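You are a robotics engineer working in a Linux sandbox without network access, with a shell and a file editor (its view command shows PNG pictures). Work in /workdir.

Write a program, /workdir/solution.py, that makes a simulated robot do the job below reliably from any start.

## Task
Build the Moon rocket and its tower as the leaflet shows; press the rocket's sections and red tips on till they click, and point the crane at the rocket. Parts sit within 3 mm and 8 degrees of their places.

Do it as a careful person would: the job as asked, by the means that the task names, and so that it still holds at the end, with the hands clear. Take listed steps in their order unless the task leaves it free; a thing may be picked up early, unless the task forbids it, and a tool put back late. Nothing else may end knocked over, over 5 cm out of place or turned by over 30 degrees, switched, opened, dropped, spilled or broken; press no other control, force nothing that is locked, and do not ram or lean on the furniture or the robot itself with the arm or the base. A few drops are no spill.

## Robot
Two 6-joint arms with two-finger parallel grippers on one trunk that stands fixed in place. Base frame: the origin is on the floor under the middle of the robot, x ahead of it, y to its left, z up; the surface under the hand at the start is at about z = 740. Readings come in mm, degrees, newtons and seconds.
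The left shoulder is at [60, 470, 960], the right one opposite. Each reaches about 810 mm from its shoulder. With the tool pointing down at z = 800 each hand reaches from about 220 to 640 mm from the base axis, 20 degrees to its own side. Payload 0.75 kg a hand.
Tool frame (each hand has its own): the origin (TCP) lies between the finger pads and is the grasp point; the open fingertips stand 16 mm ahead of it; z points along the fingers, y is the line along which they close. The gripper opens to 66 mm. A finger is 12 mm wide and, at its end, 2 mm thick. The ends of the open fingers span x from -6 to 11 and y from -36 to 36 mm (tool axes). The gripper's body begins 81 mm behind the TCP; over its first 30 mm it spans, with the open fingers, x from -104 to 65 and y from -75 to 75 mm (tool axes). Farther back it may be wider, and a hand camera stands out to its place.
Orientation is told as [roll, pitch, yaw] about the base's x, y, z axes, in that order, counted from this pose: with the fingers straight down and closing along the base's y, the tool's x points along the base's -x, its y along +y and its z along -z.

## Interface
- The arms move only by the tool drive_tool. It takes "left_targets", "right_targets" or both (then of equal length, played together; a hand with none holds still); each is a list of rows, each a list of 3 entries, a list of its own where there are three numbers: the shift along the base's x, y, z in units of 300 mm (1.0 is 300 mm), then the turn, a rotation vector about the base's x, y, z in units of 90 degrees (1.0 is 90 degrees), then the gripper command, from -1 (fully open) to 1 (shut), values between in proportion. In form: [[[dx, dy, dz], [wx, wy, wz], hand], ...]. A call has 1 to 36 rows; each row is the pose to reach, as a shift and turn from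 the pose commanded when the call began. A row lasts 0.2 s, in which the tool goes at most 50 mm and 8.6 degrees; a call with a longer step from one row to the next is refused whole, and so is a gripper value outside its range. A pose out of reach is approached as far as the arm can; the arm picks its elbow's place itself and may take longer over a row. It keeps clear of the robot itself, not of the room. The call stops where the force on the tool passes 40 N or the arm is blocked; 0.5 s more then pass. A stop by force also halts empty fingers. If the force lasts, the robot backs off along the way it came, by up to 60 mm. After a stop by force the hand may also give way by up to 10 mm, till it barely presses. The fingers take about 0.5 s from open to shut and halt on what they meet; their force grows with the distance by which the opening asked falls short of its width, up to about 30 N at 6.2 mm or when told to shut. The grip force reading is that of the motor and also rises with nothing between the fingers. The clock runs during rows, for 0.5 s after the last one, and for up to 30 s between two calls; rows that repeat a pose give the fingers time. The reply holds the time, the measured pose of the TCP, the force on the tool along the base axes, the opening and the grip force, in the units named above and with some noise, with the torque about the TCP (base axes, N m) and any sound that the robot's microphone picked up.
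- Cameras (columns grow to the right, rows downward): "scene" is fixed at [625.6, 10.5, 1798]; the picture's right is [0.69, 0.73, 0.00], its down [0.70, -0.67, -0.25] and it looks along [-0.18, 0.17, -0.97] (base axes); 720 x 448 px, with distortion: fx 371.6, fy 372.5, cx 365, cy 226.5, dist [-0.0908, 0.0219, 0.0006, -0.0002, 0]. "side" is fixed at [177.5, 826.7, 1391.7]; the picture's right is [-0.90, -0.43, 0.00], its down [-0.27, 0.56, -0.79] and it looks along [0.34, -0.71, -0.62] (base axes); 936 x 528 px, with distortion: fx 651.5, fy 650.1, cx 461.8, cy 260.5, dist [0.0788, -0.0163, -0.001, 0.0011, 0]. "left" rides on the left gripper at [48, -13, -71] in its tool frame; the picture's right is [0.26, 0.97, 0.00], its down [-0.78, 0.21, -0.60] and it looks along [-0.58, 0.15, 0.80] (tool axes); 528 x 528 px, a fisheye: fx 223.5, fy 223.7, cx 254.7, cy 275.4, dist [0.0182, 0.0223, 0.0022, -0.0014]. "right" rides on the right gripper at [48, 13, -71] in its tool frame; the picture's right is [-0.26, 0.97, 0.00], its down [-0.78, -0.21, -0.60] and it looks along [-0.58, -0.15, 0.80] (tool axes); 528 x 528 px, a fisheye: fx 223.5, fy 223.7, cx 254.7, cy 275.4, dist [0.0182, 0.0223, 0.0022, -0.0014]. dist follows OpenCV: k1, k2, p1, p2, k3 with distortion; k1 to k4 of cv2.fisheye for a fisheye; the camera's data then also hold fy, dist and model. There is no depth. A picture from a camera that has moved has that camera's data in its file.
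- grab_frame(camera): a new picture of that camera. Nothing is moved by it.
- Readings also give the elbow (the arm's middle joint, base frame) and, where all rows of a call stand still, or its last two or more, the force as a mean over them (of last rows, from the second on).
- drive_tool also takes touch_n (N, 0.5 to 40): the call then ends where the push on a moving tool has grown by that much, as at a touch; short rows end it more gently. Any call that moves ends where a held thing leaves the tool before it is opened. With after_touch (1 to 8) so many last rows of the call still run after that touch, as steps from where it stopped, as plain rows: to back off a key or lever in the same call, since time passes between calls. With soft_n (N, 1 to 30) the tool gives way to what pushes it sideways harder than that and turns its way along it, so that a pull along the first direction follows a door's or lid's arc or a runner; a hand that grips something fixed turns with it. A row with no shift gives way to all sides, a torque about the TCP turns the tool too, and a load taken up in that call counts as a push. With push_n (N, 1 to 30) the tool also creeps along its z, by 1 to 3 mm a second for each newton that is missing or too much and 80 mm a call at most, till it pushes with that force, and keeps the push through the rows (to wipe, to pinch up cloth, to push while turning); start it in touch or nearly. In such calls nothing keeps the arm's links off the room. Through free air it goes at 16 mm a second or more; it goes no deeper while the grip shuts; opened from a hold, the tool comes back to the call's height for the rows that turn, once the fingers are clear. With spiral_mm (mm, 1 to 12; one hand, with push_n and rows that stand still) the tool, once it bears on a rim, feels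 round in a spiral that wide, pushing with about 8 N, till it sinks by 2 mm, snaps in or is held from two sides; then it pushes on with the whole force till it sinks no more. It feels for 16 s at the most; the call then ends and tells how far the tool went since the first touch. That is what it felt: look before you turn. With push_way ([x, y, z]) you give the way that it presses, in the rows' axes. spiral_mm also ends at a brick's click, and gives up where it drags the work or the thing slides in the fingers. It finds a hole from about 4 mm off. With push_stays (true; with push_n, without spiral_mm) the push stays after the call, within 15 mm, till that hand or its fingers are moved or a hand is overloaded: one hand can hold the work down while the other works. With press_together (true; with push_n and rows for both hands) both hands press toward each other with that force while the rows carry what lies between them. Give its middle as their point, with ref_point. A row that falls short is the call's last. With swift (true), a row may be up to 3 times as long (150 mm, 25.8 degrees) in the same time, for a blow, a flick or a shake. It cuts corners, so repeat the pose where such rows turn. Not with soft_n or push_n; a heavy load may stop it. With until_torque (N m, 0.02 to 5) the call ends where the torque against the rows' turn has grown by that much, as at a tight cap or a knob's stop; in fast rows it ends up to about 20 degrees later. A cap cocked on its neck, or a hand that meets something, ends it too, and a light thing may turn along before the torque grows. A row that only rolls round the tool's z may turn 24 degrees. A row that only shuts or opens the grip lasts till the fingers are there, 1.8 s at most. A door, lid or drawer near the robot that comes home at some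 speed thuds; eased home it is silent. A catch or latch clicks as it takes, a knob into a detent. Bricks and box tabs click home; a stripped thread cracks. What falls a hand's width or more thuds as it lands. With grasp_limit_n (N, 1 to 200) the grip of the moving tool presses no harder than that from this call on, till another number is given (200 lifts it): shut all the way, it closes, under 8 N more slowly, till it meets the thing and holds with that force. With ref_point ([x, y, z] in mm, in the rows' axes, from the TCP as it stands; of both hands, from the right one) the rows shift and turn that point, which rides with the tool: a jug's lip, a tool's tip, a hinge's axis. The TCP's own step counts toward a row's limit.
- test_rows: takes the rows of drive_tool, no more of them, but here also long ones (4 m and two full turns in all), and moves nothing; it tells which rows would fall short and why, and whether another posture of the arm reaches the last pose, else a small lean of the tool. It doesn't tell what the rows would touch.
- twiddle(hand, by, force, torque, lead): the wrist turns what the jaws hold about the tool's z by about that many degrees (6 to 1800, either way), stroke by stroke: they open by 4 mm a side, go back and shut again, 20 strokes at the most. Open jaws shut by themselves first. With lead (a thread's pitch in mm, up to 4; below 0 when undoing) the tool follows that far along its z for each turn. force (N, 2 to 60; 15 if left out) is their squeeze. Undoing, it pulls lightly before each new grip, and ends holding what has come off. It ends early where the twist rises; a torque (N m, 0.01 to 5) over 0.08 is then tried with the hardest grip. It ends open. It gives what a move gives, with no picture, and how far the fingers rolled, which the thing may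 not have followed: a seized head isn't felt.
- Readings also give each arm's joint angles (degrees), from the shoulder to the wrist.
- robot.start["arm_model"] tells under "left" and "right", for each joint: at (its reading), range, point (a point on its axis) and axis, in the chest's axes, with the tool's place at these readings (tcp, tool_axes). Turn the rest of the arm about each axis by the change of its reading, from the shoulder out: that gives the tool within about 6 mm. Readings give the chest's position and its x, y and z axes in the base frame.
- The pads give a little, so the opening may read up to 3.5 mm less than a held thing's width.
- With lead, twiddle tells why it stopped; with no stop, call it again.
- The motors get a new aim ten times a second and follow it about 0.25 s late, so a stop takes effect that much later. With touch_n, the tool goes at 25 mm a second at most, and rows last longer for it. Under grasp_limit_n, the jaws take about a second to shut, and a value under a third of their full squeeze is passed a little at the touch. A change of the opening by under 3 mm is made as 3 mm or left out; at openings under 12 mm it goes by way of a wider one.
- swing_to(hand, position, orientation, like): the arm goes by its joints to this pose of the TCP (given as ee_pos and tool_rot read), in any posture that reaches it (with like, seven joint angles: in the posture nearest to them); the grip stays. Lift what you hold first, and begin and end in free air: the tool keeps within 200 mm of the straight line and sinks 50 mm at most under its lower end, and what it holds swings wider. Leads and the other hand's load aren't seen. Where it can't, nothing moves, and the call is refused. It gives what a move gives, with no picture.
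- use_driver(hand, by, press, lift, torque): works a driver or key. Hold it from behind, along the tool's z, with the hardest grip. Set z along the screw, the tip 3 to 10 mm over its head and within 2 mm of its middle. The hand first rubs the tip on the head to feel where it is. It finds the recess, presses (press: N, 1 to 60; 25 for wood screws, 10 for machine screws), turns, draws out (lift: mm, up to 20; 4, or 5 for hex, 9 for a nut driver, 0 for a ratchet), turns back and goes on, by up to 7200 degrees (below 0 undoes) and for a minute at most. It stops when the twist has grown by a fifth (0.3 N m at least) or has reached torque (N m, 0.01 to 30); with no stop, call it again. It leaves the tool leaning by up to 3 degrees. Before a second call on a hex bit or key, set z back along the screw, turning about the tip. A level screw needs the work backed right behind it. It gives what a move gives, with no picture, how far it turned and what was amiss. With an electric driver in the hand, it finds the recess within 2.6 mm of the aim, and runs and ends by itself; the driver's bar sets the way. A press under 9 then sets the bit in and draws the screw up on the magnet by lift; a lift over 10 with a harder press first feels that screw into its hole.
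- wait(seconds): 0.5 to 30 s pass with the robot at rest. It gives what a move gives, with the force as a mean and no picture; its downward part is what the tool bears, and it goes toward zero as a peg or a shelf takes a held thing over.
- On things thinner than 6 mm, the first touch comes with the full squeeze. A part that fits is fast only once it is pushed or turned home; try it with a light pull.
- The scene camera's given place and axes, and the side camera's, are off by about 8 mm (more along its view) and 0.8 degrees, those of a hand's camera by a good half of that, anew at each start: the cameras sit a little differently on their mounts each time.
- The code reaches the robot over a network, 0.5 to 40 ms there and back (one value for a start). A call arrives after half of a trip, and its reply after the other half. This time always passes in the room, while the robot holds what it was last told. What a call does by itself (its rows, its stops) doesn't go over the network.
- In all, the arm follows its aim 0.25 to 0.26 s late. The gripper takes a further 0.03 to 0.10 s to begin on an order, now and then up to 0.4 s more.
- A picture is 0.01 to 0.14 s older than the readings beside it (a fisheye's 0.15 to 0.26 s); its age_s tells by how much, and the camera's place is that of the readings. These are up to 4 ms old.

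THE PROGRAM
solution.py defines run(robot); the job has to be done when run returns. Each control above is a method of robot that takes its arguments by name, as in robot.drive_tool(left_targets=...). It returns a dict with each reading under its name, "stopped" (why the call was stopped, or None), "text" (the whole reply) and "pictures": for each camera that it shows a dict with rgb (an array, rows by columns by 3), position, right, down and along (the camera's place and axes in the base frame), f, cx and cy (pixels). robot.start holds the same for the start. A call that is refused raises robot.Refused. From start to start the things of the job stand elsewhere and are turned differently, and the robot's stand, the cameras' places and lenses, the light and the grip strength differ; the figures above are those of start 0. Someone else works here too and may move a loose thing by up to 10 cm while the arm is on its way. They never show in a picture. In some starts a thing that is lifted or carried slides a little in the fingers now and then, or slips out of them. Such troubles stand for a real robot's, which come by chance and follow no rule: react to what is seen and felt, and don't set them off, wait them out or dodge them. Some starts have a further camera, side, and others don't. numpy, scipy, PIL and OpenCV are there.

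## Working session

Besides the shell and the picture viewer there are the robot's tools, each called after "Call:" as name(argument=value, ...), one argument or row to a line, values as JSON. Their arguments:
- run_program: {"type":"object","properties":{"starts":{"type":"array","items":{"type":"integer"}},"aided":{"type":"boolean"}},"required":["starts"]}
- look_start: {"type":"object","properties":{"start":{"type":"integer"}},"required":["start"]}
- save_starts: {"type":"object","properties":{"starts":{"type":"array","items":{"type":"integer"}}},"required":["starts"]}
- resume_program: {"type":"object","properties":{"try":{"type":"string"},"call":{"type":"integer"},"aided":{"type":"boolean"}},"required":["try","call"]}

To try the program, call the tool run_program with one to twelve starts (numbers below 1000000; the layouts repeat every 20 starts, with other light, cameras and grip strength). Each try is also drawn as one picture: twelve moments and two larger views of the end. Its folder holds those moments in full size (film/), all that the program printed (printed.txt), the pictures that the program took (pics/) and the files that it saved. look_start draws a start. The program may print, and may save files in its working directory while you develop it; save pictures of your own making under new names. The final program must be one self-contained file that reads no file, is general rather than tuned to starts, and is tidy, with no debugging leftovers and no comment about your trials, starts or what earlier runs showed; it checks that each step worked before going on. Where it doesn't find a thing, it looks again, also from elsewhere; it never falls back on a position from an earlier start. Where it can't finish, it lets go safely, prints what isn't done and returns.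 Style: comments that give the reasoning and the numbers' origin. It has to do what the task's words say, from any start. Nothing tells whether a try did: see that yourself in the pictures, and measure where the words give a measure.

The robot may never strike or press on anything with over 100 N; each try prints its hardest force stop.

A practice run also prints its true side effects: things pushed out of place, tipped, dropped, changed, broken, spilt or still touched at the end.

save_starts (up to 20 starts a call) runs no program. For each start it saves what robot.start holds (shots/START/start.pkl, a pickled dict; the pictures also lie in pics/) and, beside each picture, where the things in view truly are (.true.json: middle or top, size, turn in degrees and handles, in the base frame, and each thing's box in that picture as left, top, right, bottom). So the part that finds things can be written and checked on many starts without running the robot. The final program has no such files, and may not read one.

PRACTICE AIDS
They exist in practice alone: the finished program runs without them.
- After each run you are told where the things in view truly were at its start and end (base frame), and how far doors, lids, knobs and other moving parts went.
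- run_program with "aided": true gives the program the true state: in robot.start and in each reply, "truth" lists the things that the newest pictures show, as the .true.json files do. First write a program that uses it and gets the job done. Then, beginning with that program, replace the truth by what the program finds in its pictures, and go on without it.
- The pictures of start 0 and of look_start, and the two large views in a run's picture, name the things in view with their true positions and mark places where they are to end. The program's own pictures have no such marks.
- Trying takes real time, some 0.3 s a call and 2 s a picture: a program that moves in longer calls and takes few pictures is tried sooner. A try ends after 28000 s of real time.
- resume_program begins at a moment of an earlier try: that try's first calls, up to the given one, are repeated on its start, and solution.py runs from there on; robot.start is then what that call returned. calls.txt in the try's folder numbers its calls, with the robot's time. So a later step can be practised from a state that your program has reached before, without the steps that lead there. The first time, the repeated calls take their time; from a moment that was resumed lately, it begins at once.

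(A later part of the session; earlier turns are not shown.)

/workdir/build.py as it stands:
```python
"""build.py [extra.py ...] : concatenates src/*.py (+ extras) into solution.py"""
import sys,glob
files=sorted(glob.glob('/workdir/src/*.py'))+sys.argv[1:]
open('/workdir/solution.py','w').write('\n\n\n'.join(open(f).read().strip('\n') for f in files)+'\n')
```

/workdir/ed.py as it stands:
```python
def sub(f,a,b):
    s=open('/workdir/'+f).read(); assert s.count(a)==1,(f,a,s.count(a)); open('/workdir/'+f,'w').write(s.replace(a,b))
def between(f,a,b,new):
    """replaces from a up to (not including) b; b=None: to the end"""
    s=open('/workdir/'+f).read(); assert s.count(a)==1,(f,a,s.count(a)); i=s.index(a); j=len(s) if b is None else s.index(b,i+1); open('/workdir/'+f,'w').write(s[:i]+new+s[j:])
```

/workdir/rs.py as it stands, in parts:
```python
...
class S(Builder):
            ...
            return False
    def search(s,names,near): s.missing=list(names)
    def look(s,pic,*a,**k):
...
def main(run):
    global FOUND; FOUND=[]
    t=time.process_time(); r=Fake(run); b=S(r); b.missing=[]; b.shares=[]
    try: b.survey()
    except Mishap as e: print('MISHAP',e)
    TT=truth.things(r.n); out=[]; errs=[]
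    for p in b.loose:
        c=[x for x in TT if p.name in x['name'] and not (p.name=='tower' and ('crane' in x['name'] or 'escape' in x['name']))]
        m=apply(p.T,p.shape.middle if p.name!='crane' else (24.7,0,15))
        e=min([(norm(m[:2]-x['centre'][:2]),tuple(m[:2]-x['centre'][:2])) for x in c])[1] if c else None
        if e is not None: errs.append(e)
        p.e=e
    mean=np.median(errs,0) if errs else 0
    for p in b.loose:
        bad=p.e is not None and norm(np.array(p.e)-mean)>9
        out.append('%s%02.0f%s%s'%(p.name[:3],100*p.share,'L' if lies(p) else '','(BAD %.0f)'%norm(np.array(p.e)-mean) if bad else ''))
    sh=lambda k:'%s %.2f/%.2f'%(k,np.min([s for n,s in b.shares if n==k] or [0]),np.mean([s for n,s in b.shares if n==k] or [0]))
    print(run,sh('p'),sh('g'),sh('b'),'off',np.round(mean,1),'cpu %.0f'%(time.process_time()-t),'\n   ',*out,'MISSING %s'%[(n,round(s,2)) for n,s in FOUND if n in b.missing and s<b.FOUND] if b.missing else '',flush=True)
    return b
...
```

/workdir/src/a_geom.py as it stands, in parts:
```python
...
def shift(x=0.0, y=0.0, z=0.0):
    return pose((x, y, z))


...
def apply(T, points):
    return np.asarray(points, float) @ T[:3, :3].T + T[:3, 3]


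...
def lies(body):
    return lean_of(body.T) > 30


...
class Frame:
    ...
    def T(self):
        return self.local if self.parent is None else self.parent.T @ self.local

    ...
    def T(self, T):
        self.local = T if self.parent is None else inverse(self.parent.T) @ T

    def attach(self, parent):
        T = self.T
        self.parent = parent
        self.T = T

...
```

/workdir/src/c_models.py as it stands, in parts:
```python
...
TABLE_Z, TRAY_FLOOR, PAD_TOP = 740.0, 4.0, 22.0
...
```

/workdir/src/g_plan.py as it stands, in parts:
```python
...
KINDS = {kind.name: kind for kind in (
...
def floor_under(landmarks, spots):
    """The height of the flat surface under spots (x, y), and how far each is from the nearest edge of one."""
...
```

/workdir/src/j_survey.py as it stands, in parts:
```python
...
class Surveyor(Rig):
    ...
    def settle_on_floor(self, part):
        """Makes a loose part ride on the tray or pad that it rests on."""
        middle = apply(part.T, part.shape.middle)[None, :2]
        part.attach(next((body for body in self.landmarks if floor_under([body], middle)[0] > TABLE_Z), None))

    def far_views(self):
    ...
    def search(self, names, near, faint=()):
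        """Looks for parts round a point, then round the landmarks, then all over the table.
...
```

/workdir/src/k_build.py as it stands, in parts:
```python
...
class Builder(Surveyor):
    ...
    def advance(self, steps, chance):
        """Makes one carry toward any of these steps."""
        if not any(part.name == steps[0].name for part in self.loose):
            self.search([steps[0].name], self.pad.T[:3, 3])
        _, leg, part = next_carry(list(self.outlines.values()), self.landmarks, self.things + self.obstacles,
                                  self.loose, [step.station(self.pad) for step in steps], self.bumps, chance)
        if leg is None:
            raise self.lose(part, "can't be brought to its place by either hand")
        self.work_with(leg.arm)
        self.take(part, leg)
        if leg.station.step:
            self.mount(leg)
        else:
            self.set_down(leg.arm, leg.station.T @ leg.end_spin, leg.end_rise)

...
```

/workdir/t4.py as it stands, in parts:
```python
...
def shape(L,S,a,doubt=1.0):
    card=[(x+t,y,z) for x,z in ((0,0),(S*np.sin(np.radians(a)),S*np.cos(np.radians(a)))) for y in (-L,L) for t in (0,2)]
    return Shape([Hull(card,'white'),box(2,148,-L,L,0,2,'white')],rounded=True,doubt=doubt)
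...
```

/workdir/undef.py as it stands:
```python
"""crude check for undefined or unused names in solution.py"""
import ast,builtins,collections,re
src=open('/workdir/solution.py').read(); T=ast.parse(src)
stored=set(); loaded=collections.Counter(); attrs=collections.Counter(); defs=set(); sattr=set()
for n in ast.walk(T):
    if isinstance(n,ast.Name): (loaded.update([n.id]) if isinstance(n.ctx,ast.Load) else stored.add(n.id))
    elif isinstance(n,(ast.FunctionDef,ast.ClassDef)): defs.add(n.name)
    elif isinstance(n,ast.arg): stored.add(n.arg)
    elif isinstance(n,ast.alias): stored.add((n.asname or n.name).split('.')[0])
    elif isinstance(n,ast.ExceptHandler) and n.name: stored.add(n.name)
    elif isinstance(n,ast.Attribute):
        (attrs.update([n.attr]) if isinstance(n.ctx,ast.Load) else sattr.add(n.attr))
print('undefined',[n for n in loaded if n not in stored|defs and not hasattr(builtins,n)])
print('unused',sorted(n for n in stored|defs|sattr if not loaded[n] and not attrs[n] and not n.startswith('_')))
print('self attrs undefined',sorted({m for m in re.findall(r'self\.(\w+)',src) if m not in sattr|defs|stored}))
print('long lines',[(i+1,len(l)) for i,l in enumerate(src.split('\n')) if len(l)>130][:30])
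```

```bash
cd /workdir; cat src/g_plan.py
```

```text
# ------------------------------------------------------------------ planning

GRIP_POINT = shift(2, 0, 6)  # the middle of the pads' ends, in the tool's frame
FINGER_GAP = 8.0  # between each open finger and the part: thrice the usual error of an approach
STRETCH = 0.983  # of the arm's length; the elbow is then bent by 21 degrees
ROUND = 15  # a round part is tried at headings this far apart


class Kind:
    """How the parts of one shape are handled.

    period is the turn that leaves the shape the same, width its size between the fingers,
    grips the points (x, z) for the middle of the pads, headings the ways that the hand may face; force is the grip (N).
    neck is the height of a shoulder that the fingertips can push on, and their opening there.
    sure is the share of its edges that makes a find beyond doubt: five sixths of what such a part usually shows."""

    def __init__(self, name, sure, period, width, grips, headings=(0,), force=24, neck=None):
        self.name, self.shape, self.period, self.width = name, SHAPES[name], period, width
        self.sure, self.force, self.neck = sure, force, neck
        self.opening = min(OPEN, width + 2 * FINGER_GAP)
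        self.skin = self.shape.skin(6)
        self.spins = np.array([turn("z", angle) for angle in range(0, 360, period)])
        tilts = [sign * tilt for tilt in (12, 24, 34, 43, 49, 54, 62, 75, 90, 105) for sign in (1, -1)] + [0]
        # The first grip is the surest, and an upright hand sees the pad best and presses straightest.
        options = [(0.2 * rank, grip, heading) for rank, grip in enumerate(grips) for heading in headings]
        options = list(itertools.product(options, tilts))
        self.holds = np.array([upright(x, 0, z, heading) @ turn("y", -tilt) @ TOOL_DOWN @ inverse(GRIP_POINT)
                               for (_, (x, z), heading), tilt in options])
        self.costs = np.array([cost + 0.4 * (tilt / 45) ** 2 for (cost, _, _), tilt in options])


KINDS = {kind.name: kind for kind in (
    Kind("tail", 0.66, 90, 60.2, [(0, 23)], range(0, 90, ROUND)),
    Kind("fin", 0.72, 360, 3.8, [(4, 25), (10, 22), (16, 18)], (0, 180), force=200),
    Kind("first", 0.55, ROUND, 50.2, [(0, 60), (0, 70)], neck=(80.4, 27)),
    Kind("booster", 0.65, ROUND, 26, [(0, 80), (0, 91)]),
    Kind("tip", 0.75, ROUND, 26, [(0, 13)], force=19, neck=(15, 13)),  # a thin shell, which 30 N can shatter
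    Kind("ring", 0.72, ROUND, 50.2, [(0, 14)], neck=(16.2, 27)),
    Kind("second", 0.56, ROUND, 50.2, [(0, 34)], neck=(56.6, 21)),
    Kind("third", 0.66, ROUND, 35, [(0, 21)], neck=(39.6, 17)),
    Kind("capsule", 0.70, ROUND, 25, [(0, 15)], neck=(27.3, 10)),
    Kind("escape", 0.62, ROUND, 14.8, [(0, 14)], neck=(11.2, 9.5)),
    Kind("tower", 0.66, 90, 26.4, [(0, 80), (0, 92)]),
    Kind("crane", 0.72, 360, 26, [(0, 19), (-7, 20), (-13, 21), (-19, 21)], (0, 180)),
)}


class Outline:
    """An arm's hand and forearm as points, to measure how much room they have.

    Room is the distance from the nearest thing as a share of what is comfortable:
    5 mm for the fingers and what they carry, 15 mm for the rest, whose size is less well known."""

    LEAST = 0.4

    def __init__(self, arm):
        self.arm = arm
        y = -13 * arm.side
        self.body = Shape([box(*span, "hand") for span in (
            (-35, 25, -80, 80, -103, -72), (-30, 30, -20, 20, -135, -103),  # the fingers' rail, the motor
            (25, 63, y - 12, y + 12, -95, -75),  # the camera
            (-122, -77, -22, 22, -142, -92), (-77, -30, -22, 22, -142, -100),  # an unused camera, its bracket
            (-45, 25, -40, 40, -220, -135))]).skin(9)  # the wrist
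        blade, knuckle = FINGERS[1]
        self.finger = np.vstack([blade.skin(4), knuckle.skin(8)])
        self.forearm = Shape([box(0, arm.chain.fore, -30, 30, -30, 30, "hand")]).skin(20)

    def room(self, q, opening, bodies, load=np.zeros((0, 3)), between=None):
        """The room at the joint angles q. load are points that ride with the tool, between a body amid the fingers."""
        joints, axes, _ = self.arm.chain.frames(q + self.arm.error[:6])
        finger = self.finger + (0, opening / 2, 0)
        points = np.vstack([apply(self.arm.tool_at(q), np.vstack([finger, finger * (1, -1, 1), load, self.body])),
                            apply(pose(joints[2], np.c_[axes[3], axes[1], np.cross(axes[3], axes[1])]), self.forearm)])
        comfort = np.where(np.arange(len(points)) < 2 * len(finger) + len(load), 5.0, 15.0)
        room = ((points[:, 2] - TABLE_Z) / comfort).min()
        if between:
            room = min(room, between.distance(points[comfort > 5]).min() / 10)
        for body in bodies:
            local = apply(inverse(body.T), points)
            near = np.all((local > body.shape.low - 45) & (local < body.shape.high + 45), axis=1)
            if near.any():
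                room = min(room, (body.shape.distance(local[near]) / comfort[near]).min())
        return room


def strain(arm, tools):
    """How awkward tool poses are for an arm: 0 for an easy one, inf for one that it can't take."""
    q, stretch = arm.angles(tools), arm.chain.stretch(tools)
    # What lies just beyond a comfortable stretch is reached by leaning the hand; that lifts the upper arm too.
    q[..., 1] -= np.radians(300) * np.clip(stretch - STRETCH, 0, 0.012)
    spare = np.degrees(np.minimum(q - arm.chain.limits[:, 0], arm.chain.limits[:, 1] - q))
    roll, pitch, spin = np.moveaxis(np.degrees(q[..., 3:]), -1, 0)
    # A straight elbow or wrist is singular: small shifts of the tool then need large turns.
    cost = (np.maximum(stretch - 0.9, 0) / 0.065) ** 3 + (np.maximum(stretch - STRETCH, 0) / 0.005) ** 2 \
        + (np.maximum(32 - pitch, 0) / 12) ** 2 + 0.5 * (roll / 90) ** 2 + 0.3 * (spin / 150) ** 2
    possible = (stretch < 1.008) & (stretch > 0.4) & (pitch > 14) & np.all(spare > (5, 1.5, 2, 12, 5, 12), axis=-1)
    return np.where(possible, cost, np.inf)


def leaned(arm, tool, pivot, most=3.5):
    """The tool's pose, leaned about a point toward the shoulder if the arm would be too straight.

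    3.5 degrees is what the play of a peg or slot takes while it is only just entered."""
    wrist = arm.chain.wrist(tool)
    excess = norm(wrist) * (1 - STRETCH / arm.chain.stretch(tool))
    axis = np.cross(wrist, wrist + arm.chain.shoulder - pivot) * (1, 1, 0)
    angle = np.clip(excess * norm(wrist) / (norm(axis) + 1), 0, np.radians(most))
    return pose(pivot, rotation(unit(axis) * angle)) @ shift(*-pivot) @ tool


def on_tiptoe(tool, height):
    """The tool's pose, shifted for the lowest corners of its fingers to be on the z axis at some height."""
    end = apply(tool, FINGER_END)
    lowest = end[:, 2].min()
    return shift(*-end[end[:, 2] < lowest + 3, :2].mean(0), height - lowest) @ tool


class Station:
    """A pose that a part may be put at or taken from, coming straight down by rise (mm)."""

    def __init__(self, T, rise, step=None):
        self.T, self.rise, self.step = T, rise, step


class Leg:
    """The first carry of a series: an arm takes a part in this hold and puts it at a station, on its way to a goal.

    At each end, spin is the turn of the part's shape that is meant, and rise the height at which the hand is free."""

    def __init__(self, planner, series):
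        take, put = series[:2]
        _, arm, hold, _ = take
        self.arm, self.hold = planner.outlines[arm].arm, planner.kind.holds[hold]
        self.station, self.goal = planner.stations[put[0]], planner.stations[series[-1][0]]
        self.spin, self.end_spin = (planner.kind.spins[end[3]] for end in (take, put))
        self.rise, self.end_rise = (planner.rises[end[0], hold, end[3]] for end in (take, put))


class Planner:
    """Finds the cheapest series of carries that brings a part to one of its goals.

    A part that no one hand can both take and fit is set down on the way and taken anew.
    Postures are priced all at once; the slow test for room is made only for those on the cheapest series."""

    LEG_COST = 4.0  # a further carry is about as risky as the most awkward posture

    def __init__(self, outlines, part, goals, rests, bodies, chance=0.0):
        """chance adds so much at random to the costs, lest a series that has failed be tried over and over."""
        self.outlines, self.kind = outlines, KINDS[part.name]
        self.bodies = [body for body in bodies if body is not part]
        self.stations = [Station(part.T, 0)] + goals + rests
        self.goals = np.arange(len(goals)) + 1
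        kind, places = self.kind, np.array([station.T for station in self.stations])
        self.tools = places[:, None, None] @ kind.spins @ kind.holds[:, None]  # station, hold, spin
        # The hand has to get high enough for the fingertips to clear the part, or for the part to clear its peg.
        tops = np.array([apply(T, kind.skin)[:, 2].max() for T in places])
        self.rises = np.maximum(tops[:, None, None] + 22 - self.tools[..., 2, 3],
                                np.array([station.rise for station in self.stations])[:, None, None])
        raised = self.tools.copy()
        raised[..., 2, 3] += self.rises
        self.costs = np.stack([np.maximum(strain(outline.arm, self.tools), strain(outline.arm, raised))
                               for outline in outlines], 1) + kind.costs[:, None] / 2  # station, arm, hold, spin
        self.costs += chance * np.random.default_rng().random(self.costs.shape[:3])[..., None]
        for k, outline in enumerate(outlines):
            corners = outline.body[ConvexHull(outline.body).vertices]
            lowest = (self.tools[..., 2, :3] @ corners.T).min(-1) + self.tools[..., 2, 3]
            self.costs[:, k][lowest < TABLE_Z + 6] = np.inf
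        self.tested = np.zeros(self.costs.shape, bool)
        self.least = self.costs.min(-1)

    def test(self, index):
        station, arm, hold, spin = index
        outline, tool = self.outlines[arm], self.tools[station, hold, spin]
        part, room = Body(self.kind.name, self.kind.shape, self.stations[station].T), 1.0
        # The test begins 3 mm up, since the fingertips are meant to come close to what a low part stands on.
        for height in np.linspace(3, self.rises[station, hold, spin], 3):
            q = outline.arm.angles(leaned(outline.arm, shift(0, 0, height) @ tool, part.T[:3, 3] + (0, 0, height)))
            room = min(room, outline.room(q, self.kind.opening, self.bodies, between=part))
            if room < outline.LEAST:
                break
        self.costs[index] += 8 * (1 - room) ** 2 if room >= outline.LEAST else np.inf
        self.tested[index] = True
        self.least[index[:3]] = self.costs[index[:3]].min()

    def cheapest(self):
        """The cost and the takes and puts (station, arm, hold, spin) of the cheapest series of up to three carries."""
        least = self.least.reshape(len(self.stations), -1)
        reached, trail, best = np.r_[0, np.full(len(least) - 1, np.inf)], [], (np.inf, [])
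        for _ in range(3):
            taken = reached[:, None] + least
            put = taken.min(0) + least + self.LEG_COST
            trail.insert(0, (taken.argmin(0), put.argmin(1)))
            reached = put.min(1)
            station = self.goals[reached[self.goals].argmin()]
            if reached[station] < best[0]:
                best = reached[station], []
                for came_from, carried_by in trail:
                    way = np.unravel_index(carried_by[station], self.least.shape[1:])
                    ends = came_from[carried_by[station]], station
                    best[1][:0] = [(end, *way, self.costs[(end, *way)].argmin()) for end in ends]
                    station = ends[0]
            reached[self.goals] = np.inf
        return best

    def plan(self):
        """What the cheapest series with room enough costs beyond one easy carry, and its first carry (or None)."""
        for _ in range(3000):
            cost, series = self.cheapest()
            untested = [index for index in series if not self.tested[index]]
            if not series:
                break
            if not untested:
                return cost - self.LEG_COST, Leg(self, series)
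            for index in untested:
                self.test(index)
        return np.inf, None


def floor_under(landmarks, spots):
    """The height of the flat surface under spots (x, y), and how far each is from the nearest edge of one."""
    height, margin = np.full(len(spots), TABLE_Z), np.full(len(spots), np.inf)
    for body in landmarks:
        floor = body.shape.solids[0].corners.max(0)
        beyond = (abs((spots - body.T[:2, 3]) @ body.T[:2, :2]) - floor[:2]).max(1)
        height[beyond < 0] += floor[2]
        margin = np.minimum(margin, abs(beyond))
    return height, margin


def lattice(low, high, spacing):
    return np.stack(np.meshgrid(*(np.arange(a, b, spacing) for a, b in zip(low, high))), -1).reshape(-1, 2)


def resting_places(landmarks, things, kind, lying=None):
    """Free, flat spots between and on the landmarks, where a part can be stood, or be laid as it lies at a pose."""
    attitudes = [turn("z", yaw) for yaw in range(0, kind.period, 30)]
    foot, wide = norm(kind.skin[kind.skin[:, 2] < 1, :2]).max(), kind.shape.radius_xy
    if lying is not None:
        centred = pose(axes=lying[:3, :3]) @ shift(*-kind.shape.middle)
        attitudes += [upright(0, 0, -apply(centred, kind.skin)[:, 2].min(), yaw) @ centred for yaw in range(0, 360, 45)]
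        foot = wide = max(wide, kind.shape.radius)
    outline = ConvexHull(np.vstack([apply(body.T, body.shape.solids[0].corners)[:, :2] for body in landmarks]))
    grid = lattice(outline.min_bound, outline.max_bound, 12)
    grid = grid[(grid @ outline.equations[:, :2].T + outline.equations[:, 2]).max(1) < -foot]
    height, margin = floor_under(landmarks, grid)
    spots, flat = np.c_[grid, height], margin > foot + 10
    for body in things:
        solids = [solid for solid in body.shape.solids if solid.corners[:, 2].max() > PAD_TOP + 1] \
            if body in landmarks else body.shape.solids
        for solid, height in itertools.product(solids, (3, 10)):
            flat &= solid.distance(apply(inverse(body.T), spots + (0, 0, height))) > wide + 14
    chosen = []
    for spot in spots[flat]:
        if all(norm(spot - other) > 30 for other in chosen):
            chosen.append(spot)
    return [Station(shift(*spot) @ attitude, 15) for spot in chosen for attitude in attitudes]


def next_carry(outlines, landmarks, bodies, loose, goals, bumps=(), chance=0.0):
    """The cost of the best way to any of these goals, its first carry (None if there is no way) and its part.

    Nothing is set down on the way where one of the bumps is."""
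    kind, plans = KINDS[goals[0].step.name], []
    for part in (part for part in loose if part.name == kind.name):
        free = [goal for goal in goals if all(other is part or norm((other.T - goal.T)[:3, 3]) > 25 for other in loose)]
        others = [body for body in (*bodies, *bumps) if body is not part]
        rests = resting_places(landmarks, others, kind, part.T if lies(part) else None)
        plans.append((*(Planner(outlines, part, free, rests, bodies, chance).plan() if free else (np.inf, None)), part))
    # A part that lies has the fewest ways to a place, so it gets first choice.
    return min(plans, key=lambda plan: (plan[1] is None, not lies(plan[2]), plan[0]))


def route(outline, goal, bodies):
    """Joint angles that take the hand and its load up, across and down to a pose, or None.

    The way is as low as there is room for; where going over things won't do, it leads round them."""
    arm = outline.arm
    load = apply(arm.held.local, KINDS[arm.held.name].skin) if arm.held else np.zeros((0, 3))
    bodies = [body for body in bodies if not body.rides(arm)]

    def room(path):
        return min(outline.room(q, max(arm.width, arm.opening), bodies, load) for q in path)

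    def column(T, top, lean):
        """Poses from T up to a height. Where the arm would get too straight, the hand is leaned and then drawn in."""
        longest = max(STRETCH * (arm.chain.upper + arm.chain.fore), norm(arm.chain.wrist(T)))
        yield T
        for rise in np.linspace(0, top - T[2, 3], 2 + int((top - T[2, 3]) / 40))[1:]:
            high = leaned(arm, shift(0, 0, rise) @ T, T[:3, 3] + (0, 0, rise), min(lean, rise / 5))
            wrist = arm.chain.wrist(high)
            inward = max(norm(wrist[:2]) - np.sqrt(max(longest ** 2 - wrist[2] ** 2, 1)), 0)
            yield shift(*-inward * unit(wrist[:2])) @ high

    def through(poses):
        return [q for start, end in zip(poses, poses[1:]) for q in arm.line(start, end, 20)]

    way, options = unit(goal[:2, 3] - arm.T[:2, 3]), [(0.3, None)]
    asides, extras = (0, 130, -130, 240, -240), (0, 20, 45, 75, 110, 150, 200, 260, 320)
    for lean, aside, extra in itertools.product((0, 12), asides, extras):
        rising, landing = (list(column(T, max(arm.T[2, 3], goal[2, 3]) + extra, lean)) for T in (arm.T, goal))
        up, down = through(rising), through(landing[::-1])
        corners = [up[-1], arm.feasible(arm.angles(landing[-1]))]
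        if lean and min(q[4] for q in corners) < np.radians(14):  # the wrist would be all but straight
            continue
        if aside:
            middle = shift(-aside * way[1], aside * way[0]) @ arm.tool_at(np.mean(corners, 0))
            if strain(arm, middle) > 6:
                continue
            corners.insert(1, arm.angles(middle))
        # The arm trails its command, so it would cut the corners if their rows weren't repeated.
        across = [q for start, end in zip(corners, corners[1:]) for q in [start] + arm.sweep(start, end)]
        fine = across + [(a + b) / 2 for a, b in zip(across, across[1:])]
        # Fast travel wants more than twice the room of slow work; the ways up and down begin where it is tight.
        margin = min(room(fine) / 2.4, room(up[1:] + down[:-1] + across[:1]) / 0.8)
        options.append((margin, up + across + across[-1:] + down))
        if margin >= 1 or (aside and max(option[0] for option in options) > 0.6):
            break
    return max(options, key=lambda option: option[0])[1]
```

```bash
cd /workdir; cat src/h_find.py; cat ex/dbg.py; cat ex/drop.py ex/padshift.py
```

```text
# ------------------------------------------------------------------ finding things

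HUE_PLANE = np.array([(1, -1, 0) / np.sqrt(2), (1, 1, -2) / np.sqrt(6)]).T  # the two directions across grey


class Evidence:
    """For every other pixel of a picture: how much better each paint explains it than the known things do."""

    def __init__(self, picture, grounds, others, former=()):
        """grounds are what things stand on, and former such grounds as have been moved a little."""
        self.picture, self.eye = picture, picture.T[:3, 3]
        colour = cv2.resize(picture.rgb, None, fx=0.5, fy=0.5, interpolation=cv2.INTER_AREA)
        self.size = colour.shape[:2]
        pixels = lattice((0.5, 0.5), picture.rgb.shape[1::-1], 2)
        self.rays = picture.rays(pixels)
        self.depth, index, _, self.paint = cast(grounds, self.eye, self.rays)
        self.paint[index < 0] = PAINT["wood"]
        # The hand is modelled only roughly, so a wide border round it is left out.
        hand = (cast(picture.fingers, self.eye, self.rays)[1] >= 0).reshape(self.size).astype(np.uint8)
        self.valid = picture.shows(pixels) & (cv2.dilate(hand, np.ones((9, 9))).ravel() == 0)
        colour, spots = colour.reshape(-1, 3), (self.eye + self.depth[:, None] * self.rays)[:, :2]
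        near = self.valid & np.all((spots > WORK_AREA[0]) & (spots < WORK_AREA[1]), axis=1)
        near &= cast(former, self.eye, self.rays)[1] < 0
        logs, level = np.log(colour + 6), colour.mean(1)
        misses = logs - PAINT_LOG[self.paint]
        # A colour that is clipped has lost its hue, and a table that is mostly near to that is bleached all over.
        telling, table = near & (colour.max(1) < 248), near & (index < 0)
        if (table & (colour.max(1) > 235)).sum() > table.sum() / 2 and (telling & ~table).sum() > 500:
            telling &= ~table
        # Floor and leaflet may outweigh the table, but their hues are twice as far from it as any camera's tint.
        tint = self.commonest(misses[telling], from_grey=True)
        self.likelihood = np.array([self.judge(logs - tint, level, paint) for paint in range(len(PAINTS))], np.float32)
        # A ground also explains whatever has its own commonest colour, however much glare has changed that.
        for paint in np.flatnonzero(np.bincount(self.paint[near]) > 500):
            own = self.judge(logs - self.commonest(misses[near & (self.paint == paint)]), level, paint)
            self.likelihood[paint] = np.maximum(self.likelihood[paint], own)
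        self.explain(others)

    @staticmethod
    def commonest(misses, from_grey=False):
        """The peak among differences of colour that is nearest to their median, or to a grey as bright as that."""
        tint = np.median(misses, 0) if len(misses) else np.zeros(3)
        tint = np.full(3, tint.mean()) if from_grey else tint
        for _ in range(8):
            weight = np.exp(-(norm((misses - tint) @ HUE_PLANE) / 0.065) ** 2 - ((misses - tint).mean(1) / 0.5) ** 2)
            tint = tint + weight @ (misses - tint) / (weight.sum() + 1)
        return tint

    def judge(self, logs, level, paint):
        """A paint's log likelihood. Its hue may be bleached, or tinted by the ground; shade may darken it."""
        slack, miss = PAINT_SLACK[paint], logs - PAINT_LOG[paint]
        own = 0.2 * np.sqrt(slack) * PAINT_LOG[paint] @ HUE_PLANE
        tint = 0.12 * slack * (PAINT_LOG @ HUE_PLANE)[self.paint]
        x, y = (miss @ HUE_PLANE - tint * (slack > 1.3)).T
        noise, brighter = (0.04 + 2 / (level + 6)) ** 2, miss.mean(1)
        a, b, c = (own[i] * own[j] + tint[:, i] * tint[:, j] + noise * (i == j) for i, j in ((0, 0), (0, 1), (1, 1)))
        return -0.5 * ((c * x * x - 2 * b * x * y + a * y * y) / (a * c - b * b) + np.log(a * c - b * b)
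                       + (brighter / np.where(brighter > 0, 0.25 * slack, 0.6)) ** 2)

    def explain(self, bodies):
        """Takes more things as known."""
        depth, index, _, paint = cast(bodies, self.eye, self.rays)
        front = (index >= 0) & (depth < self.depth)
        self.depth[front], self.paint[front] = depth[front], paint[front]
        known = self.likelihood[self.paint, np.arange(len(self.paint))]
        # What neither paint explains says nothing for either of them, hence the floor.
        self.gain = np.clip(np.maximum(self.likelihood, -1) - np.maximum(known, -1), -3, 3) / 3
        self.valid &= self.paint != PAINT["unknown"]

    def weigh(self, points, paints, normals=None):
        """The gains at points, and the pixels that a square millimetre there covers (none where it is hidden)."""
        sight = self.eye - points
        distance = norm(sight)
        cell = np.clip(self.picture.project(points) / 2, 0, np.array(self.size[::-1]) - 1).astype(int)
        at = cell[..., 1] * self.size[1] + cell[..., 0]
        facing = 1 if normals is None else np.maximum((sight * normals).sum(-1), 0) / distance
        visible = (distance < self.depth[at] + 12) & self.valid[at]
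        return self.gain[paints, at], facing * (self.picture.focal / distance) ** 2 * visible


class Finder:
    """Looks for things of one shape: first by their colours at every pose, then by their edges at the best few."""

    def __init__(self, name, shape, headings, period=None):
        self.name, self.shape, self.random = name, shape, np.random.default_rng(0)
        # Lines drawn at random meet a surface evenly, so their entry points are a fair sample of it.
        body, hits = Body(name, shape, shift(z=TABLE_Z + 40 * shape.radius) @ shift(*-shape.middle)), []
        for way in unit(self.random.normal(size=(80, 3))):
            eye = apply(body.T, shape.middle) + 20 * shape.radius * way
            across = unit(np.cross(way, self.random.normal(size=(30, 3)))) * np.sqrt(self.random.random((30, 1)))
            rays = unit(across / 20 - way)
            depth, index, normal, paint = cast([body], eye, rays)
            hits += list(np.c_[apply(inverse(body.T), eye + depth[:, None] * rays), normal, paint][index >= 0])
        hits = self.random.permutation(hits)[:400]
        self.points, self.normals, self.paints = hits[:, :3], hits[:, 3:6], hits[:, 6].astype(int)
        grid = self.random.uniform(shape.low, shape.high, (4000, 3))
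        self.centre = grid[shape.distance(grid) < 0].mean(0)
        self.headings, self.rests = headings, self.toppled(period) if period else []

    def toppled(self, period):
        """The other ways to rest on a floor: those where tipping by 10 degrees either way would lift the centre.

        What falls over doesn't end up balanced with its centre much higher than it could be."""
        corners = np.vstack([solid.corners for solid in self.shape.solids]) - self.centre
        angles, rests = np.arange(0, 360, 2), []
        for axis in "yx" if period == 360 else "y":
            heights = np.array([-apply(turn(axis, angle), corners)[:, 2].min() for angle in angles])
            lowest = np.min([np.roll(heights, k) for k in range(-5, 6)], axis=0)
            for angle, height in zip(angles[heights == lowest], heights[heights == lowest]):
                if 0 < angle < (360 if period == 360 else 181) and (axis, angle) != ("x", 180):
                    rests.append((height, shift(z=height) @ turn(axis, angle) @ shift(*-self.centre)))
        return [rest for height, rest in rests if height < 1.6 * min(height for height, _ in rests)]

    def weigh(self, views, poses, count=None):
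        """Gains and weights: view x pose x surface point."""
        axes = np.swapaxes(poses[:, :3, :3], 1, 2)
        points, normals = self.points[:count] @ axes + poses[:, None, :3, 3], self.normals[:count] @ axes
        return np.swapaxes([view.weigh(points, self.paints[:count], normals) for view in views], 0, 1)

    def scores(self, views, poses, count=None):
        return np.concatenate([self.weigh(views, poses[first:first + 2000], count).prod(0).sum(0).mean(1)
                               for first in range(0, len(poses), 2000)])

    def candidates(self, views, spots, rests, headings):
        """Scores and poses for a centre over any of the spots (x, y, floor): a few turns at each of the best places."""
        poses, paints = [], np.flatnonzero(np.bincount(self.paints) > len(self.paints) / 8)
        for rest in rests:
            weighed = [view.weigh(spots + (0, 0, apply(rest, self.centre)[2]), paints[:, None]) for view in views]
            promise = sum(gain.max(0) * weight for gain, weight in weighed)
            turned = np.array([turn("z", angle) @ rest for angle in headings])
            poses += [shift(*spot) @ turned for spot in spots[np.argsort(-promise)[:800 // len(rests)]]]
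        poses = np.concatenate(poses)
        poses, found = poses[np.argsort(-self.scores(views, poses, 50))], []
        for _ in range(4):
            centres = poses[:, :2, :3] @ self.centre + poses[:, :2, 3]
            here = norm(centres - centres[:1]) < 0.8 * self.shape.radius
            rivals, poses = poses[here][:400], poses[~here]
            rivals = rivals[np.argsort(-self.scores(views, rivals))] if len(rivals) else rivals
            for _ in range(4):
                if len(rivals):
                    found.append(self.polish(views, rivals[0]))
                    cos = ((rivals[:, :3, :3] * rivals[0, :3, :3]).sum((1, 2)) - 1) / 2
                    rivals = rivals[cos < np.cos(np.radians(20))]
        return found

    def polish(self, views, T):
        for size in 0.1 * self.shape.radius * np.array([1, 0.5, 0.25]):
            middle = shift(*apply(T, self.centre))
            steps = self.random.normal(size=(40, 3)) * (size, size, 40 * size / self.shape.radius)
            steps[0] = 0
            poses = np.array([middle @ upright(x, y, 0, yaw) @ inverse(middle) @ T for x, y, yaw in steps])
            scores = self.scores(views, poses)
            T = poses[scores.argmax()]
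        return scores.max(), T

    def verify(self, views, T, others):
        """Fits a candidate to the four clearest views of it; returns it, and the share of its edges borne out."""
        body, clearness = Body(self.name, self.shape, T), self.weigh(views, T[None])[1].sum((1, 2))
        pictures = [views[k].picture for k in np.argsort(clearness)[-4:]]
        free = {body: resting_spread(body, 0.05 * self.shape.radius + 1.5)}
        # Colours place a thing to about a tenth of its size, which for the leaflet is many pixels.
        reach, guesses = ((26, 9, 3), 1500) if self.shape.radius > 200 else ((9, 4, 3), 300)
        share, count = Fit(pictures, others + [body], [body], free, reach=reach, guesses=guesses).seen(body)
        return body, share * count / (count + 10)

    def find(self, views, spots, others):
        """The likeliest thing (or None), and the share of its edges borne out."""
        best, top = (0.0, None, 0.0), None
        # Most things stand, so that is tried first and gets the benefit of the doubt.
        standing, lying = ([shift(*-self.centre[:2])], self.headings, 0.08), (self.rests, range(0, 360, ROUND), 0)
        for rests, headings, bonus in standing, lying:
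            found = self.candidates(views, spots, rests, headings) if rests and best[2] < 0.8 else []
            for score, T in sorted((each for each in found if each[0] > 0), key=lambda each: -each[0]):
                # The merit counts the colours' evidence and the edges'; a true thing shows 90 % of its edges at most.
                merit = bonus + 0.5 * np.log(score / (top or score))
                if merit + 0.9 > best[0]:
                    body, share = self.verify(views, T, others)
                    core = apply(body.T, (self.points[:40] + self.centre) / 2)
                    if all((other.distance(core) < 0.5).mean() < 0.4 for other in others):  # not inside another thing
                        best, top = max(best, (merit + share, body, share), key=lambda result: result[0]), top or score
        return best[1:]


def resting_spread(part, doubt):
    """How a part that rests on something flat may be off: in place and heading, and a little in lean if it lies."""
    middle = part.T @ shift(*part.shape.middle)
    lean, heading = 1.5 * doubt if lies(part) else 0, doubt * min(80 / part.shape.radius, 2.5)
    free = spread_about(shift(*middle[:3, 3]), part.T, doubt, doubt, 0.1 * lean, lean, lean, heading)
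    if part.name == "fin" and not lean:  # its holder lets it lean by some 10 degrees either way
        free = np.c_[free, spread_about(part.T, part.T, 0, 0, 0, 2 * doubt)]
    return free
import pickle,time,traceback,sys
np.set_printoptions(precision=1,suppress=True,linewidth=200)
LOG=[]; DRV=[]; OUT=open('log.txt','w'); CALLS=[0]
class Proxy:
    def __init__(s,robot): s.r=robot; s.start=robot.start; s.Refused=robot.Refused
    def __getattr__(s,n):
        f=getattr(s.r,n)
        def g(**k):
            r=f(**k); CALLS[0]+=1
            x=[l for l in r.get('text','').split('\n') if l and not l.startswith(('left_','right_','time','chest','left joints allow','right joints allow','left joint a','right joint a'))]
            if x and n!='grab_frame': print('%4d         !!'%CALLS[0],x,file=OUT,flush=True)
            return r
        return g
def note(b,*a): print('%4d %5.0f'%(CALLS[0],b.reply['time']),*a,file=OUT,flush=True)
def dd(d): return np.r_[d[:3],np.degrees(d[3:])]
def hook(cls,name):
    def deco(f):
        orig=getattr(cls,name); setattr(cls,name,lambda self,*a,**k: f(orig,self,*a,**k))
    return deco
def held_err(b,arm):
    leg=getattr(b,'leg',None)
    if not arm.held or not leg: return ''
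    st=leg.station.step; G=(st.ground(b.pad).T@st.local if st else leg.station.T)@leg.end_spin; d=dd(gap(G,arm.held.T))
    return 'part %s'%d if norm(d[:2])<30 else ''
@hook(Picture,'__init__')
def _(orig,p,data): orig(p,data); p.data=data
@hook(Rig,'follow')
def _(orig,b,arm,path,rest=1,free=True,**o):
    q0,c0,l0=arm.q,arm.chain.angles(arm.command),arm.bias.copy(); orig(b,arm,path,rest,free,**o)
    DRV.append(dict(call=CALLS[0],hand=arm.hand,q0=q0,c0=c0,path=np.array(path),cmd=arm.chain.angles(arm.command),q=arm.q,slack=arm.slack,lead=l0,free=free,rest=rest,stop=b.reply['stopped'],F=arm.force,J=arm.chain.jacobian(arm.q)))
@hook(Rig,'move')
def _(orig,b,arm,goal,*a,**k):
    orig(b,arm,goal,*a,**k); note(b,'  move',dd(gap(goal,arm.T))[:3],held_err(b,arm),'F',arm.force)
@hook(Rig,'stir')
def _(orig,b,arm,c,r,f):
    orig(b,arm,c,r,f); note(b,'  stir',r,held_err(b,arm),'F',arm.force)
@hook(Rig,'grip')
def _(orig,b,arm,w,*a):
    T=arm.T; orig(b,arm,w,*a); note(b,'  grip',w,'->',arm.width,b.reply[arm.hand+'_grasp_force'],dd(gap(T,arm.T))[:3])
@hook(Rig,'bear')
def _(orig,b,arm,line,f):
    orig(b,arm,line,f); L=b.line; note(b,'    bear %d trim'%f,(line-L)[:2,3],'off',dd(gap(L,arm.T)),'F',arm.force,'w',arm.width)
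@hook(Rig,'press')
def _(orig,b,arm,line,most,done):
    b.line=line; orig(b,arm,line,most,done)
@hook(Surveyor,'travel')
def _(orig,b,arm,goal):
    orig(b,arm,goal); note(b,' travel',arm.hand,goal[:3,3].round(),dd(gap(goal,arm.T))[:3],'q',np.degrees(arm.q).round(),'bias',np.degrees(arm.bias))
@hook(Surveyor,'look')
def _(orig,b,pic,free=None,*a,**k):
    arm=pic.parent; T=arm.T; B={x:x.local for x in free or {}}; P=[x.T for x in b.landmarks]
    f=orig(b,pic,free,*a,**k)
    note(b,'  look',*['%s %.2f/%d'%(x.name[0],*f.seen(x))+(' MOVED%s'%dd(gap(p,x.T))[[0,1,5]] if norm(gap(p,x.T))>2 else '') for x,p in zip(b.landmarks,P) if f.seen(x)[1]>10],'arm',dd(gap(T,arm.T))[:3],*['| %s %.2f/%d %s'%(x.name,*f.seen(x),dd(gap(B[x],x.local))) for x in B],held_err(b,arm),'LOST %s'%[x.name for x in b.lost] if b.lost else '')
    LOG.append(dict(call=CALLS[0],pic={k:v for k,v in pic.data.items() if k!='rgb'},T=pic.T,hand=arm.hand,q=arm.q,width=arm.width,tool=arm.T,bodies=[(x.name,x.T,getattr(x.parent,'hand',None)) for x in b.things]))
    return f
@hook(Finder,'find')
def _(orig,f,views,*a):
    t=time.process_time(); body,share=orig(f,views,*a)
    print('           FIND',f.name,'%.2f'%share,*((body.T[:3,3].round(),'yaw %.0f lean %.0f'%(yaw_of(body.T),lean_of(body.T))) if body else ()),'views',len(views),'cpu %.1f'%(time.process_time()-t),file=OUT,flush=True); return body,share
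@hook(Builder,'take')
def _(orig,b,part,leg):
    b.leg=leg; h=leg.hold
    note(b,'TAKE',part.name,part.T[:3,3].round(),'lean %.0f'%lean_of(part.T),leg.arm.hand,'tilt %.0f'%bearing([-h[2,2],h[:3,2]@np.cross(h[:3,1],(0,0,1))]),'grip',(h@GRIP_POINT)[:3,3],'to',leg.station.step.title if leg.station.step else leg.station.T[:3,3].round())
    orig(b,part,leg)
for _n in ('mount','set_down','put_away','search','relocate','confirm','press_home','audit','draw_pad'):
    hook(Builder,_n)(lambda orig,b,*a,_n=_n: (note(b,' '+_n.upper()),orig(b,*a))[1])
@hook(Surveyor,'align')
def _(orig,b,pics):
    P=[x.T for x in b.trays]; orig(b,pics); note(b,' ALIGN',*[dd(gap(p,x.T))[[0,1,5]] for p,x in zip(P,b.trays)])
@hook(Surveyor,'missed')
def _(orig,b,fit,body):
    r=orig(b,fit,body)
    if r or (sys._getframe(2).f_code.co_name=='audit'): note(b,'    missed' if r else '    audit',body.name,'%.2f/%d'%fit.seen(body))
    return r
@hook(Mishap,'__init__')
def _(orig,e,*a): orig(e,*a); print('%4d       MISHAP'%CALLS[0],*a,file=OUT,flush=True)
_print=print
def print(*a,**k):
    if 'file' not in k and sys.exc_info()[0] not in (None,Mishap): _print('EXC',traceback.format_exc(),file=OUT,flush=True)
    _print(*a,**k)
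_run=run
def run(robot):
    t=time.time()
    try: _run(Proxy(robot))
    finally:
        pickle.dump(LOG,open('log.pkl','wb')); pickle.dump(DRV,open('drv.pkl','wb')); print('real %.0f cpu %.0f'%(time.time()-t,time.process_time()),file=OUT,flush=True)
# practice only: lets some parts fall from a low height, to exercise the recovery
import zlib
DROPPED=set(); RND=[None]
DROP_KINDS='tail first booster tip ring second third capsule escape tower'.split(); DROP_P=0.35
@hook(Surveyor,'travel')
def _(orig,b,arm,goal):
    if RND[0] is None: RND[0]=np.random.default_rng(zlib.crc32(b.robot.start['pictures']['left']['rgb'].tobytes()))
    part=arm.held
    if part and part.name in DROP_KINDS and id(part) not in DROPPED:
        DROPPED.add(id(part))
        if RND[0].random()<DROP_P:
            h=RND[0].uniform(10,45); up=shift(*RND[0].normal(size=2)*3,h)@arm.T
            b.move(arm,leaned(arm,up,part.T[:3,3]),15,rest=0); note(b,'INJECT drop',part.name,round(h+20))
            w=arm.opening; b.grip(arm,KINDS[part.name].opening); b.grip(arm,w,KINDS[part.name].force)
    orig(b,arm,goal)
# practice only: the pad is believed to be elsewhere, as if it had been moved
SHIFTED=[]
@hook(Builder,'arrange_pad')
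def _(orig,b):
    if not SHIFTED:
        SHIFTED.append(1); r=np.random.default_rng(); a=r.uniform(0,6.28); d=r.uniform(40,90)
        T=shift(d*np.cos(a),d*np.sin(a))@b.pad.T@turn('z',r.uniform(-20,20)); note(b,'INJECT pad',b.pad.T[:2,3],yaw_of(b.pad.T),'->',T[:2,3],yaw_of(T)); b.pad.T=T
    orig(b)
```

```bash
cd /workdir; export OMP_NUM_THREADS=1; python - <<'E'
from ed import *
sub('src/j_survey.py','''        """Makes a loose part ride on the tray or pad that it rests on."""
        middle = apply(part.T, part.shape.middle)[None, :2]
        part.attach(next((body for body in self.landmarks if floor_under([body], middle)[0] > TABLE_Z), None))
''','''        """Makes a loose part ride on the tray or pad that it rests on, and lifts it if a fit has sunk it into that."""
        middle = apply(part.T, part.shape.middle)[None, :2]
        part.attach(next((body for body in self.landmarks if floor_under([body], middle)[0] > TABLE_Z), None))
        sunk = floor_under(self.landmarks, middle)[0][0] - apply(part.T, KINDS[part.name].skin)[:, 2].min()
        part.T = shift(z=max(sunk, 0) * lies(part)) @ part.T
''')
sub('src/k_build.py','''            self.search([steps[0].name], self.pad.T[:3, 3])
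        _, leg''','''            self.search([steps[0].name], self.pad.T[:3, 3])
        for part in filter(lies, self.loose):  # the fingertips have barely room beside a small part that lies
            self.settle_on_floor(part)
        _, leg''')
sub('rs.py','def search(s,names,near): s.missing=list(names)','def search(s,names,near,faint=()): s.missing=list(names); s.faint=[(round(x,2),p.name) for x,p in faint]')
sub('rs.py',"if b.missing else '',flush=True)","if b.missing else '',getattr(b,'faint','') or '',flush=True)")
E
grep -n "def lies" -A4 src/*.py; python build.py; python undef.py; (python rs.py a > /tmp/ra.txt 2>&1 &) ; timeout 570 python rs.py b; cat /tmp/ra.txt
```

```text
src/a_geom.py:90:def lies(body):
src/a_geom.py-91-    return lean_of(body.T) > 30
src/a_geom.py-92-
src/a_geom.py-93-
src/a_geom.py-94-def wrap(angle, period=360.0):
undefined []
unused []
self attrs undefined []
long lines []
016_start22 p 0.83/0.92 g 0.45/0.56 b 0.62/0.64 off [2.3 0.5] cpu 72 
    fir63 sec64 tai80 tow76 tow85 boo83 boo82 rin91 thi82 cra90 tip97 fin95 fin90 fin92 fin92 cap89 esc78 tip92L  
016_start25 p 0.84/0.90 g 0.66/0.68 b 0.42/0.44 off [-4.5  2.6] cpu 65 
    fir67 sec63 tai72 tow80 tow85 boo90 boo88 rin94 thi85 cra89 tip97 tip96 fin91 fin91 fin89 fin88 cap82 esc79  
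028_start27 p 0.75/0.87 g 0.56/0.73 b 0.47/0.49 off [-4.3  2.1] cpu 86 
    fir61 sec68 tai78 tow78 tow78 boo89 rin93 thi84 cra92 tip97 fin93 fin88 fin92 fin94 cap84 esc79 boo70 tip95L  
028_start45 p 0.83/0.92 g 0.75/0.82 b 0.43/0.45 off [-4.5  1.5] cpu 61 
    fir76 sec68 tai82 tow84 tow86 boo92 boo92 rin94 thi85 cra89 tip97 tip97 fin93 fin91 fin91 fin94 cap85 esc77  
032_start49 p 0.78/0.91 g 0.35/0.43 b 0.40/0.51 off [ 4.2 -0.2] cpu 71 
    fir65 sec72 tai80 tow83 tow83 boo81 boo76 rin92 thi82 cra92 tip97 fin90 fin89 fin91 fin91 cap89 esc78 tip92L  
032_start51 p 0.74/0.87 g 0.66/0.71 b 0.54/0.66 off [-4.8 -4.4] cpu 71 
    fir72 sec78 tai82 tow90 tow86 boo81 rin88 thi85 cra95 tip97 fin91 fin92 fin89 fin91 cap88 esc80 boo81 tip94L  
033_start64 p 0.80/0.90 g 0.45/0.50 b 0.46/0.63 off [-4.9 -1.1] cpu 75 
    fir67 sec57 tai81 tow79 tow88 boo84 boo76 rin81 thi79 cra91 tip97 fin91 fin90 fin90 fin89 cap81 esc78 tip94L  
016_start21 p 0.80/0.92 g 0.51/0.56 b 0.43/0.51 off [ 3.8 -0.7] cpu 70 
    fir65 sec77 tai84 tow90 tow89 boo79 rin92 thi85 cra90 tip97 fin95 fin94 fin93 fin91 cap89 esc81 boo82 tip95L  
016_start23 p 0.83/0.95 g 0.70/0.75 b 0.52/0.55 off [-2.9 -4.5] cpu 76 
    fir69 sec71 tai82 tow82 tow80 boo78 boo82 rin88 thi82 cra87 tip95 fin92 fin90 fin92 fin90 cap79 esc79 tip82L  
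028_start26 p 0.64/0.89 g 0.62/0.65 b 0.40/0.50 off [-6.6  1.8] cpu 74 
    fir60 sec66 tai87 tow82 tow78 boo83 rin86 thi81 cra84 tip97 tip96 fin91 fin92 fin88 fin92 cap81 esc72 boo77  
028_start43 p 0.79/0.93 g 0.43/0.46 b 0.36/0.48 off [-2.3 -0.3] cpu 74 
    fir67 sec81 tai78 tow80 tow79 boo85 boo81 rin92 thi87 cra86 tip97 fin94 fin90 fin92 fin92 cap79 esc74 tip88L  
032_start48 p 0.83/0.93 g 0.63/0.64 b 0.44/0.56 off [ 6.2 -3.7] cpu 68 
    fir61 sec78 tai87 tow90 tow88 boo78 rin95 thi86 cra97 tip97 fin93 fin95 fin91 fin93 cap89 esc83 boo75 tip92L  
032_start50 p 0.61/0.87 g 0.44/0.45 b 0.62/0.68 off [-4.9  2.1] cpu 92 
    fir73 tai86 tow76 tow85 boo80 rin85 thi74 cra91 tip97 fin93 fin90 fin88 fin92 esc76 sec67 boo80 tip95L cap90  
033_start60 p 0.83/0.92 g 0.46/0.53 b 0.61/0.69 off [4.7 2.3] cpu 59 
    fir78 sec73 tai80 tow86 tow82 boo91 boo83 rin92 thi86 cra95 tip97 tip97 fin94 fin92 fin87 fin90 cap86 esc84  
```

```bash
cd /workdir; export OMP_NUM_THREADS=1; cat /tmp/ra.txt | tail -2; python build.py ex/dbg.py
```

```text
033_start60 p 0.83/0.92 g 0.46/0.53 b 0.61/0.69 off [4.7 2.3] cpu 59 
    fir78 sec73 tai80 tow86 tow82 boo91 boo83 rin92 thi86 cra95 tip97 tip97 fin94 fin92 fin87 fin90 cap86 esc84  
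```

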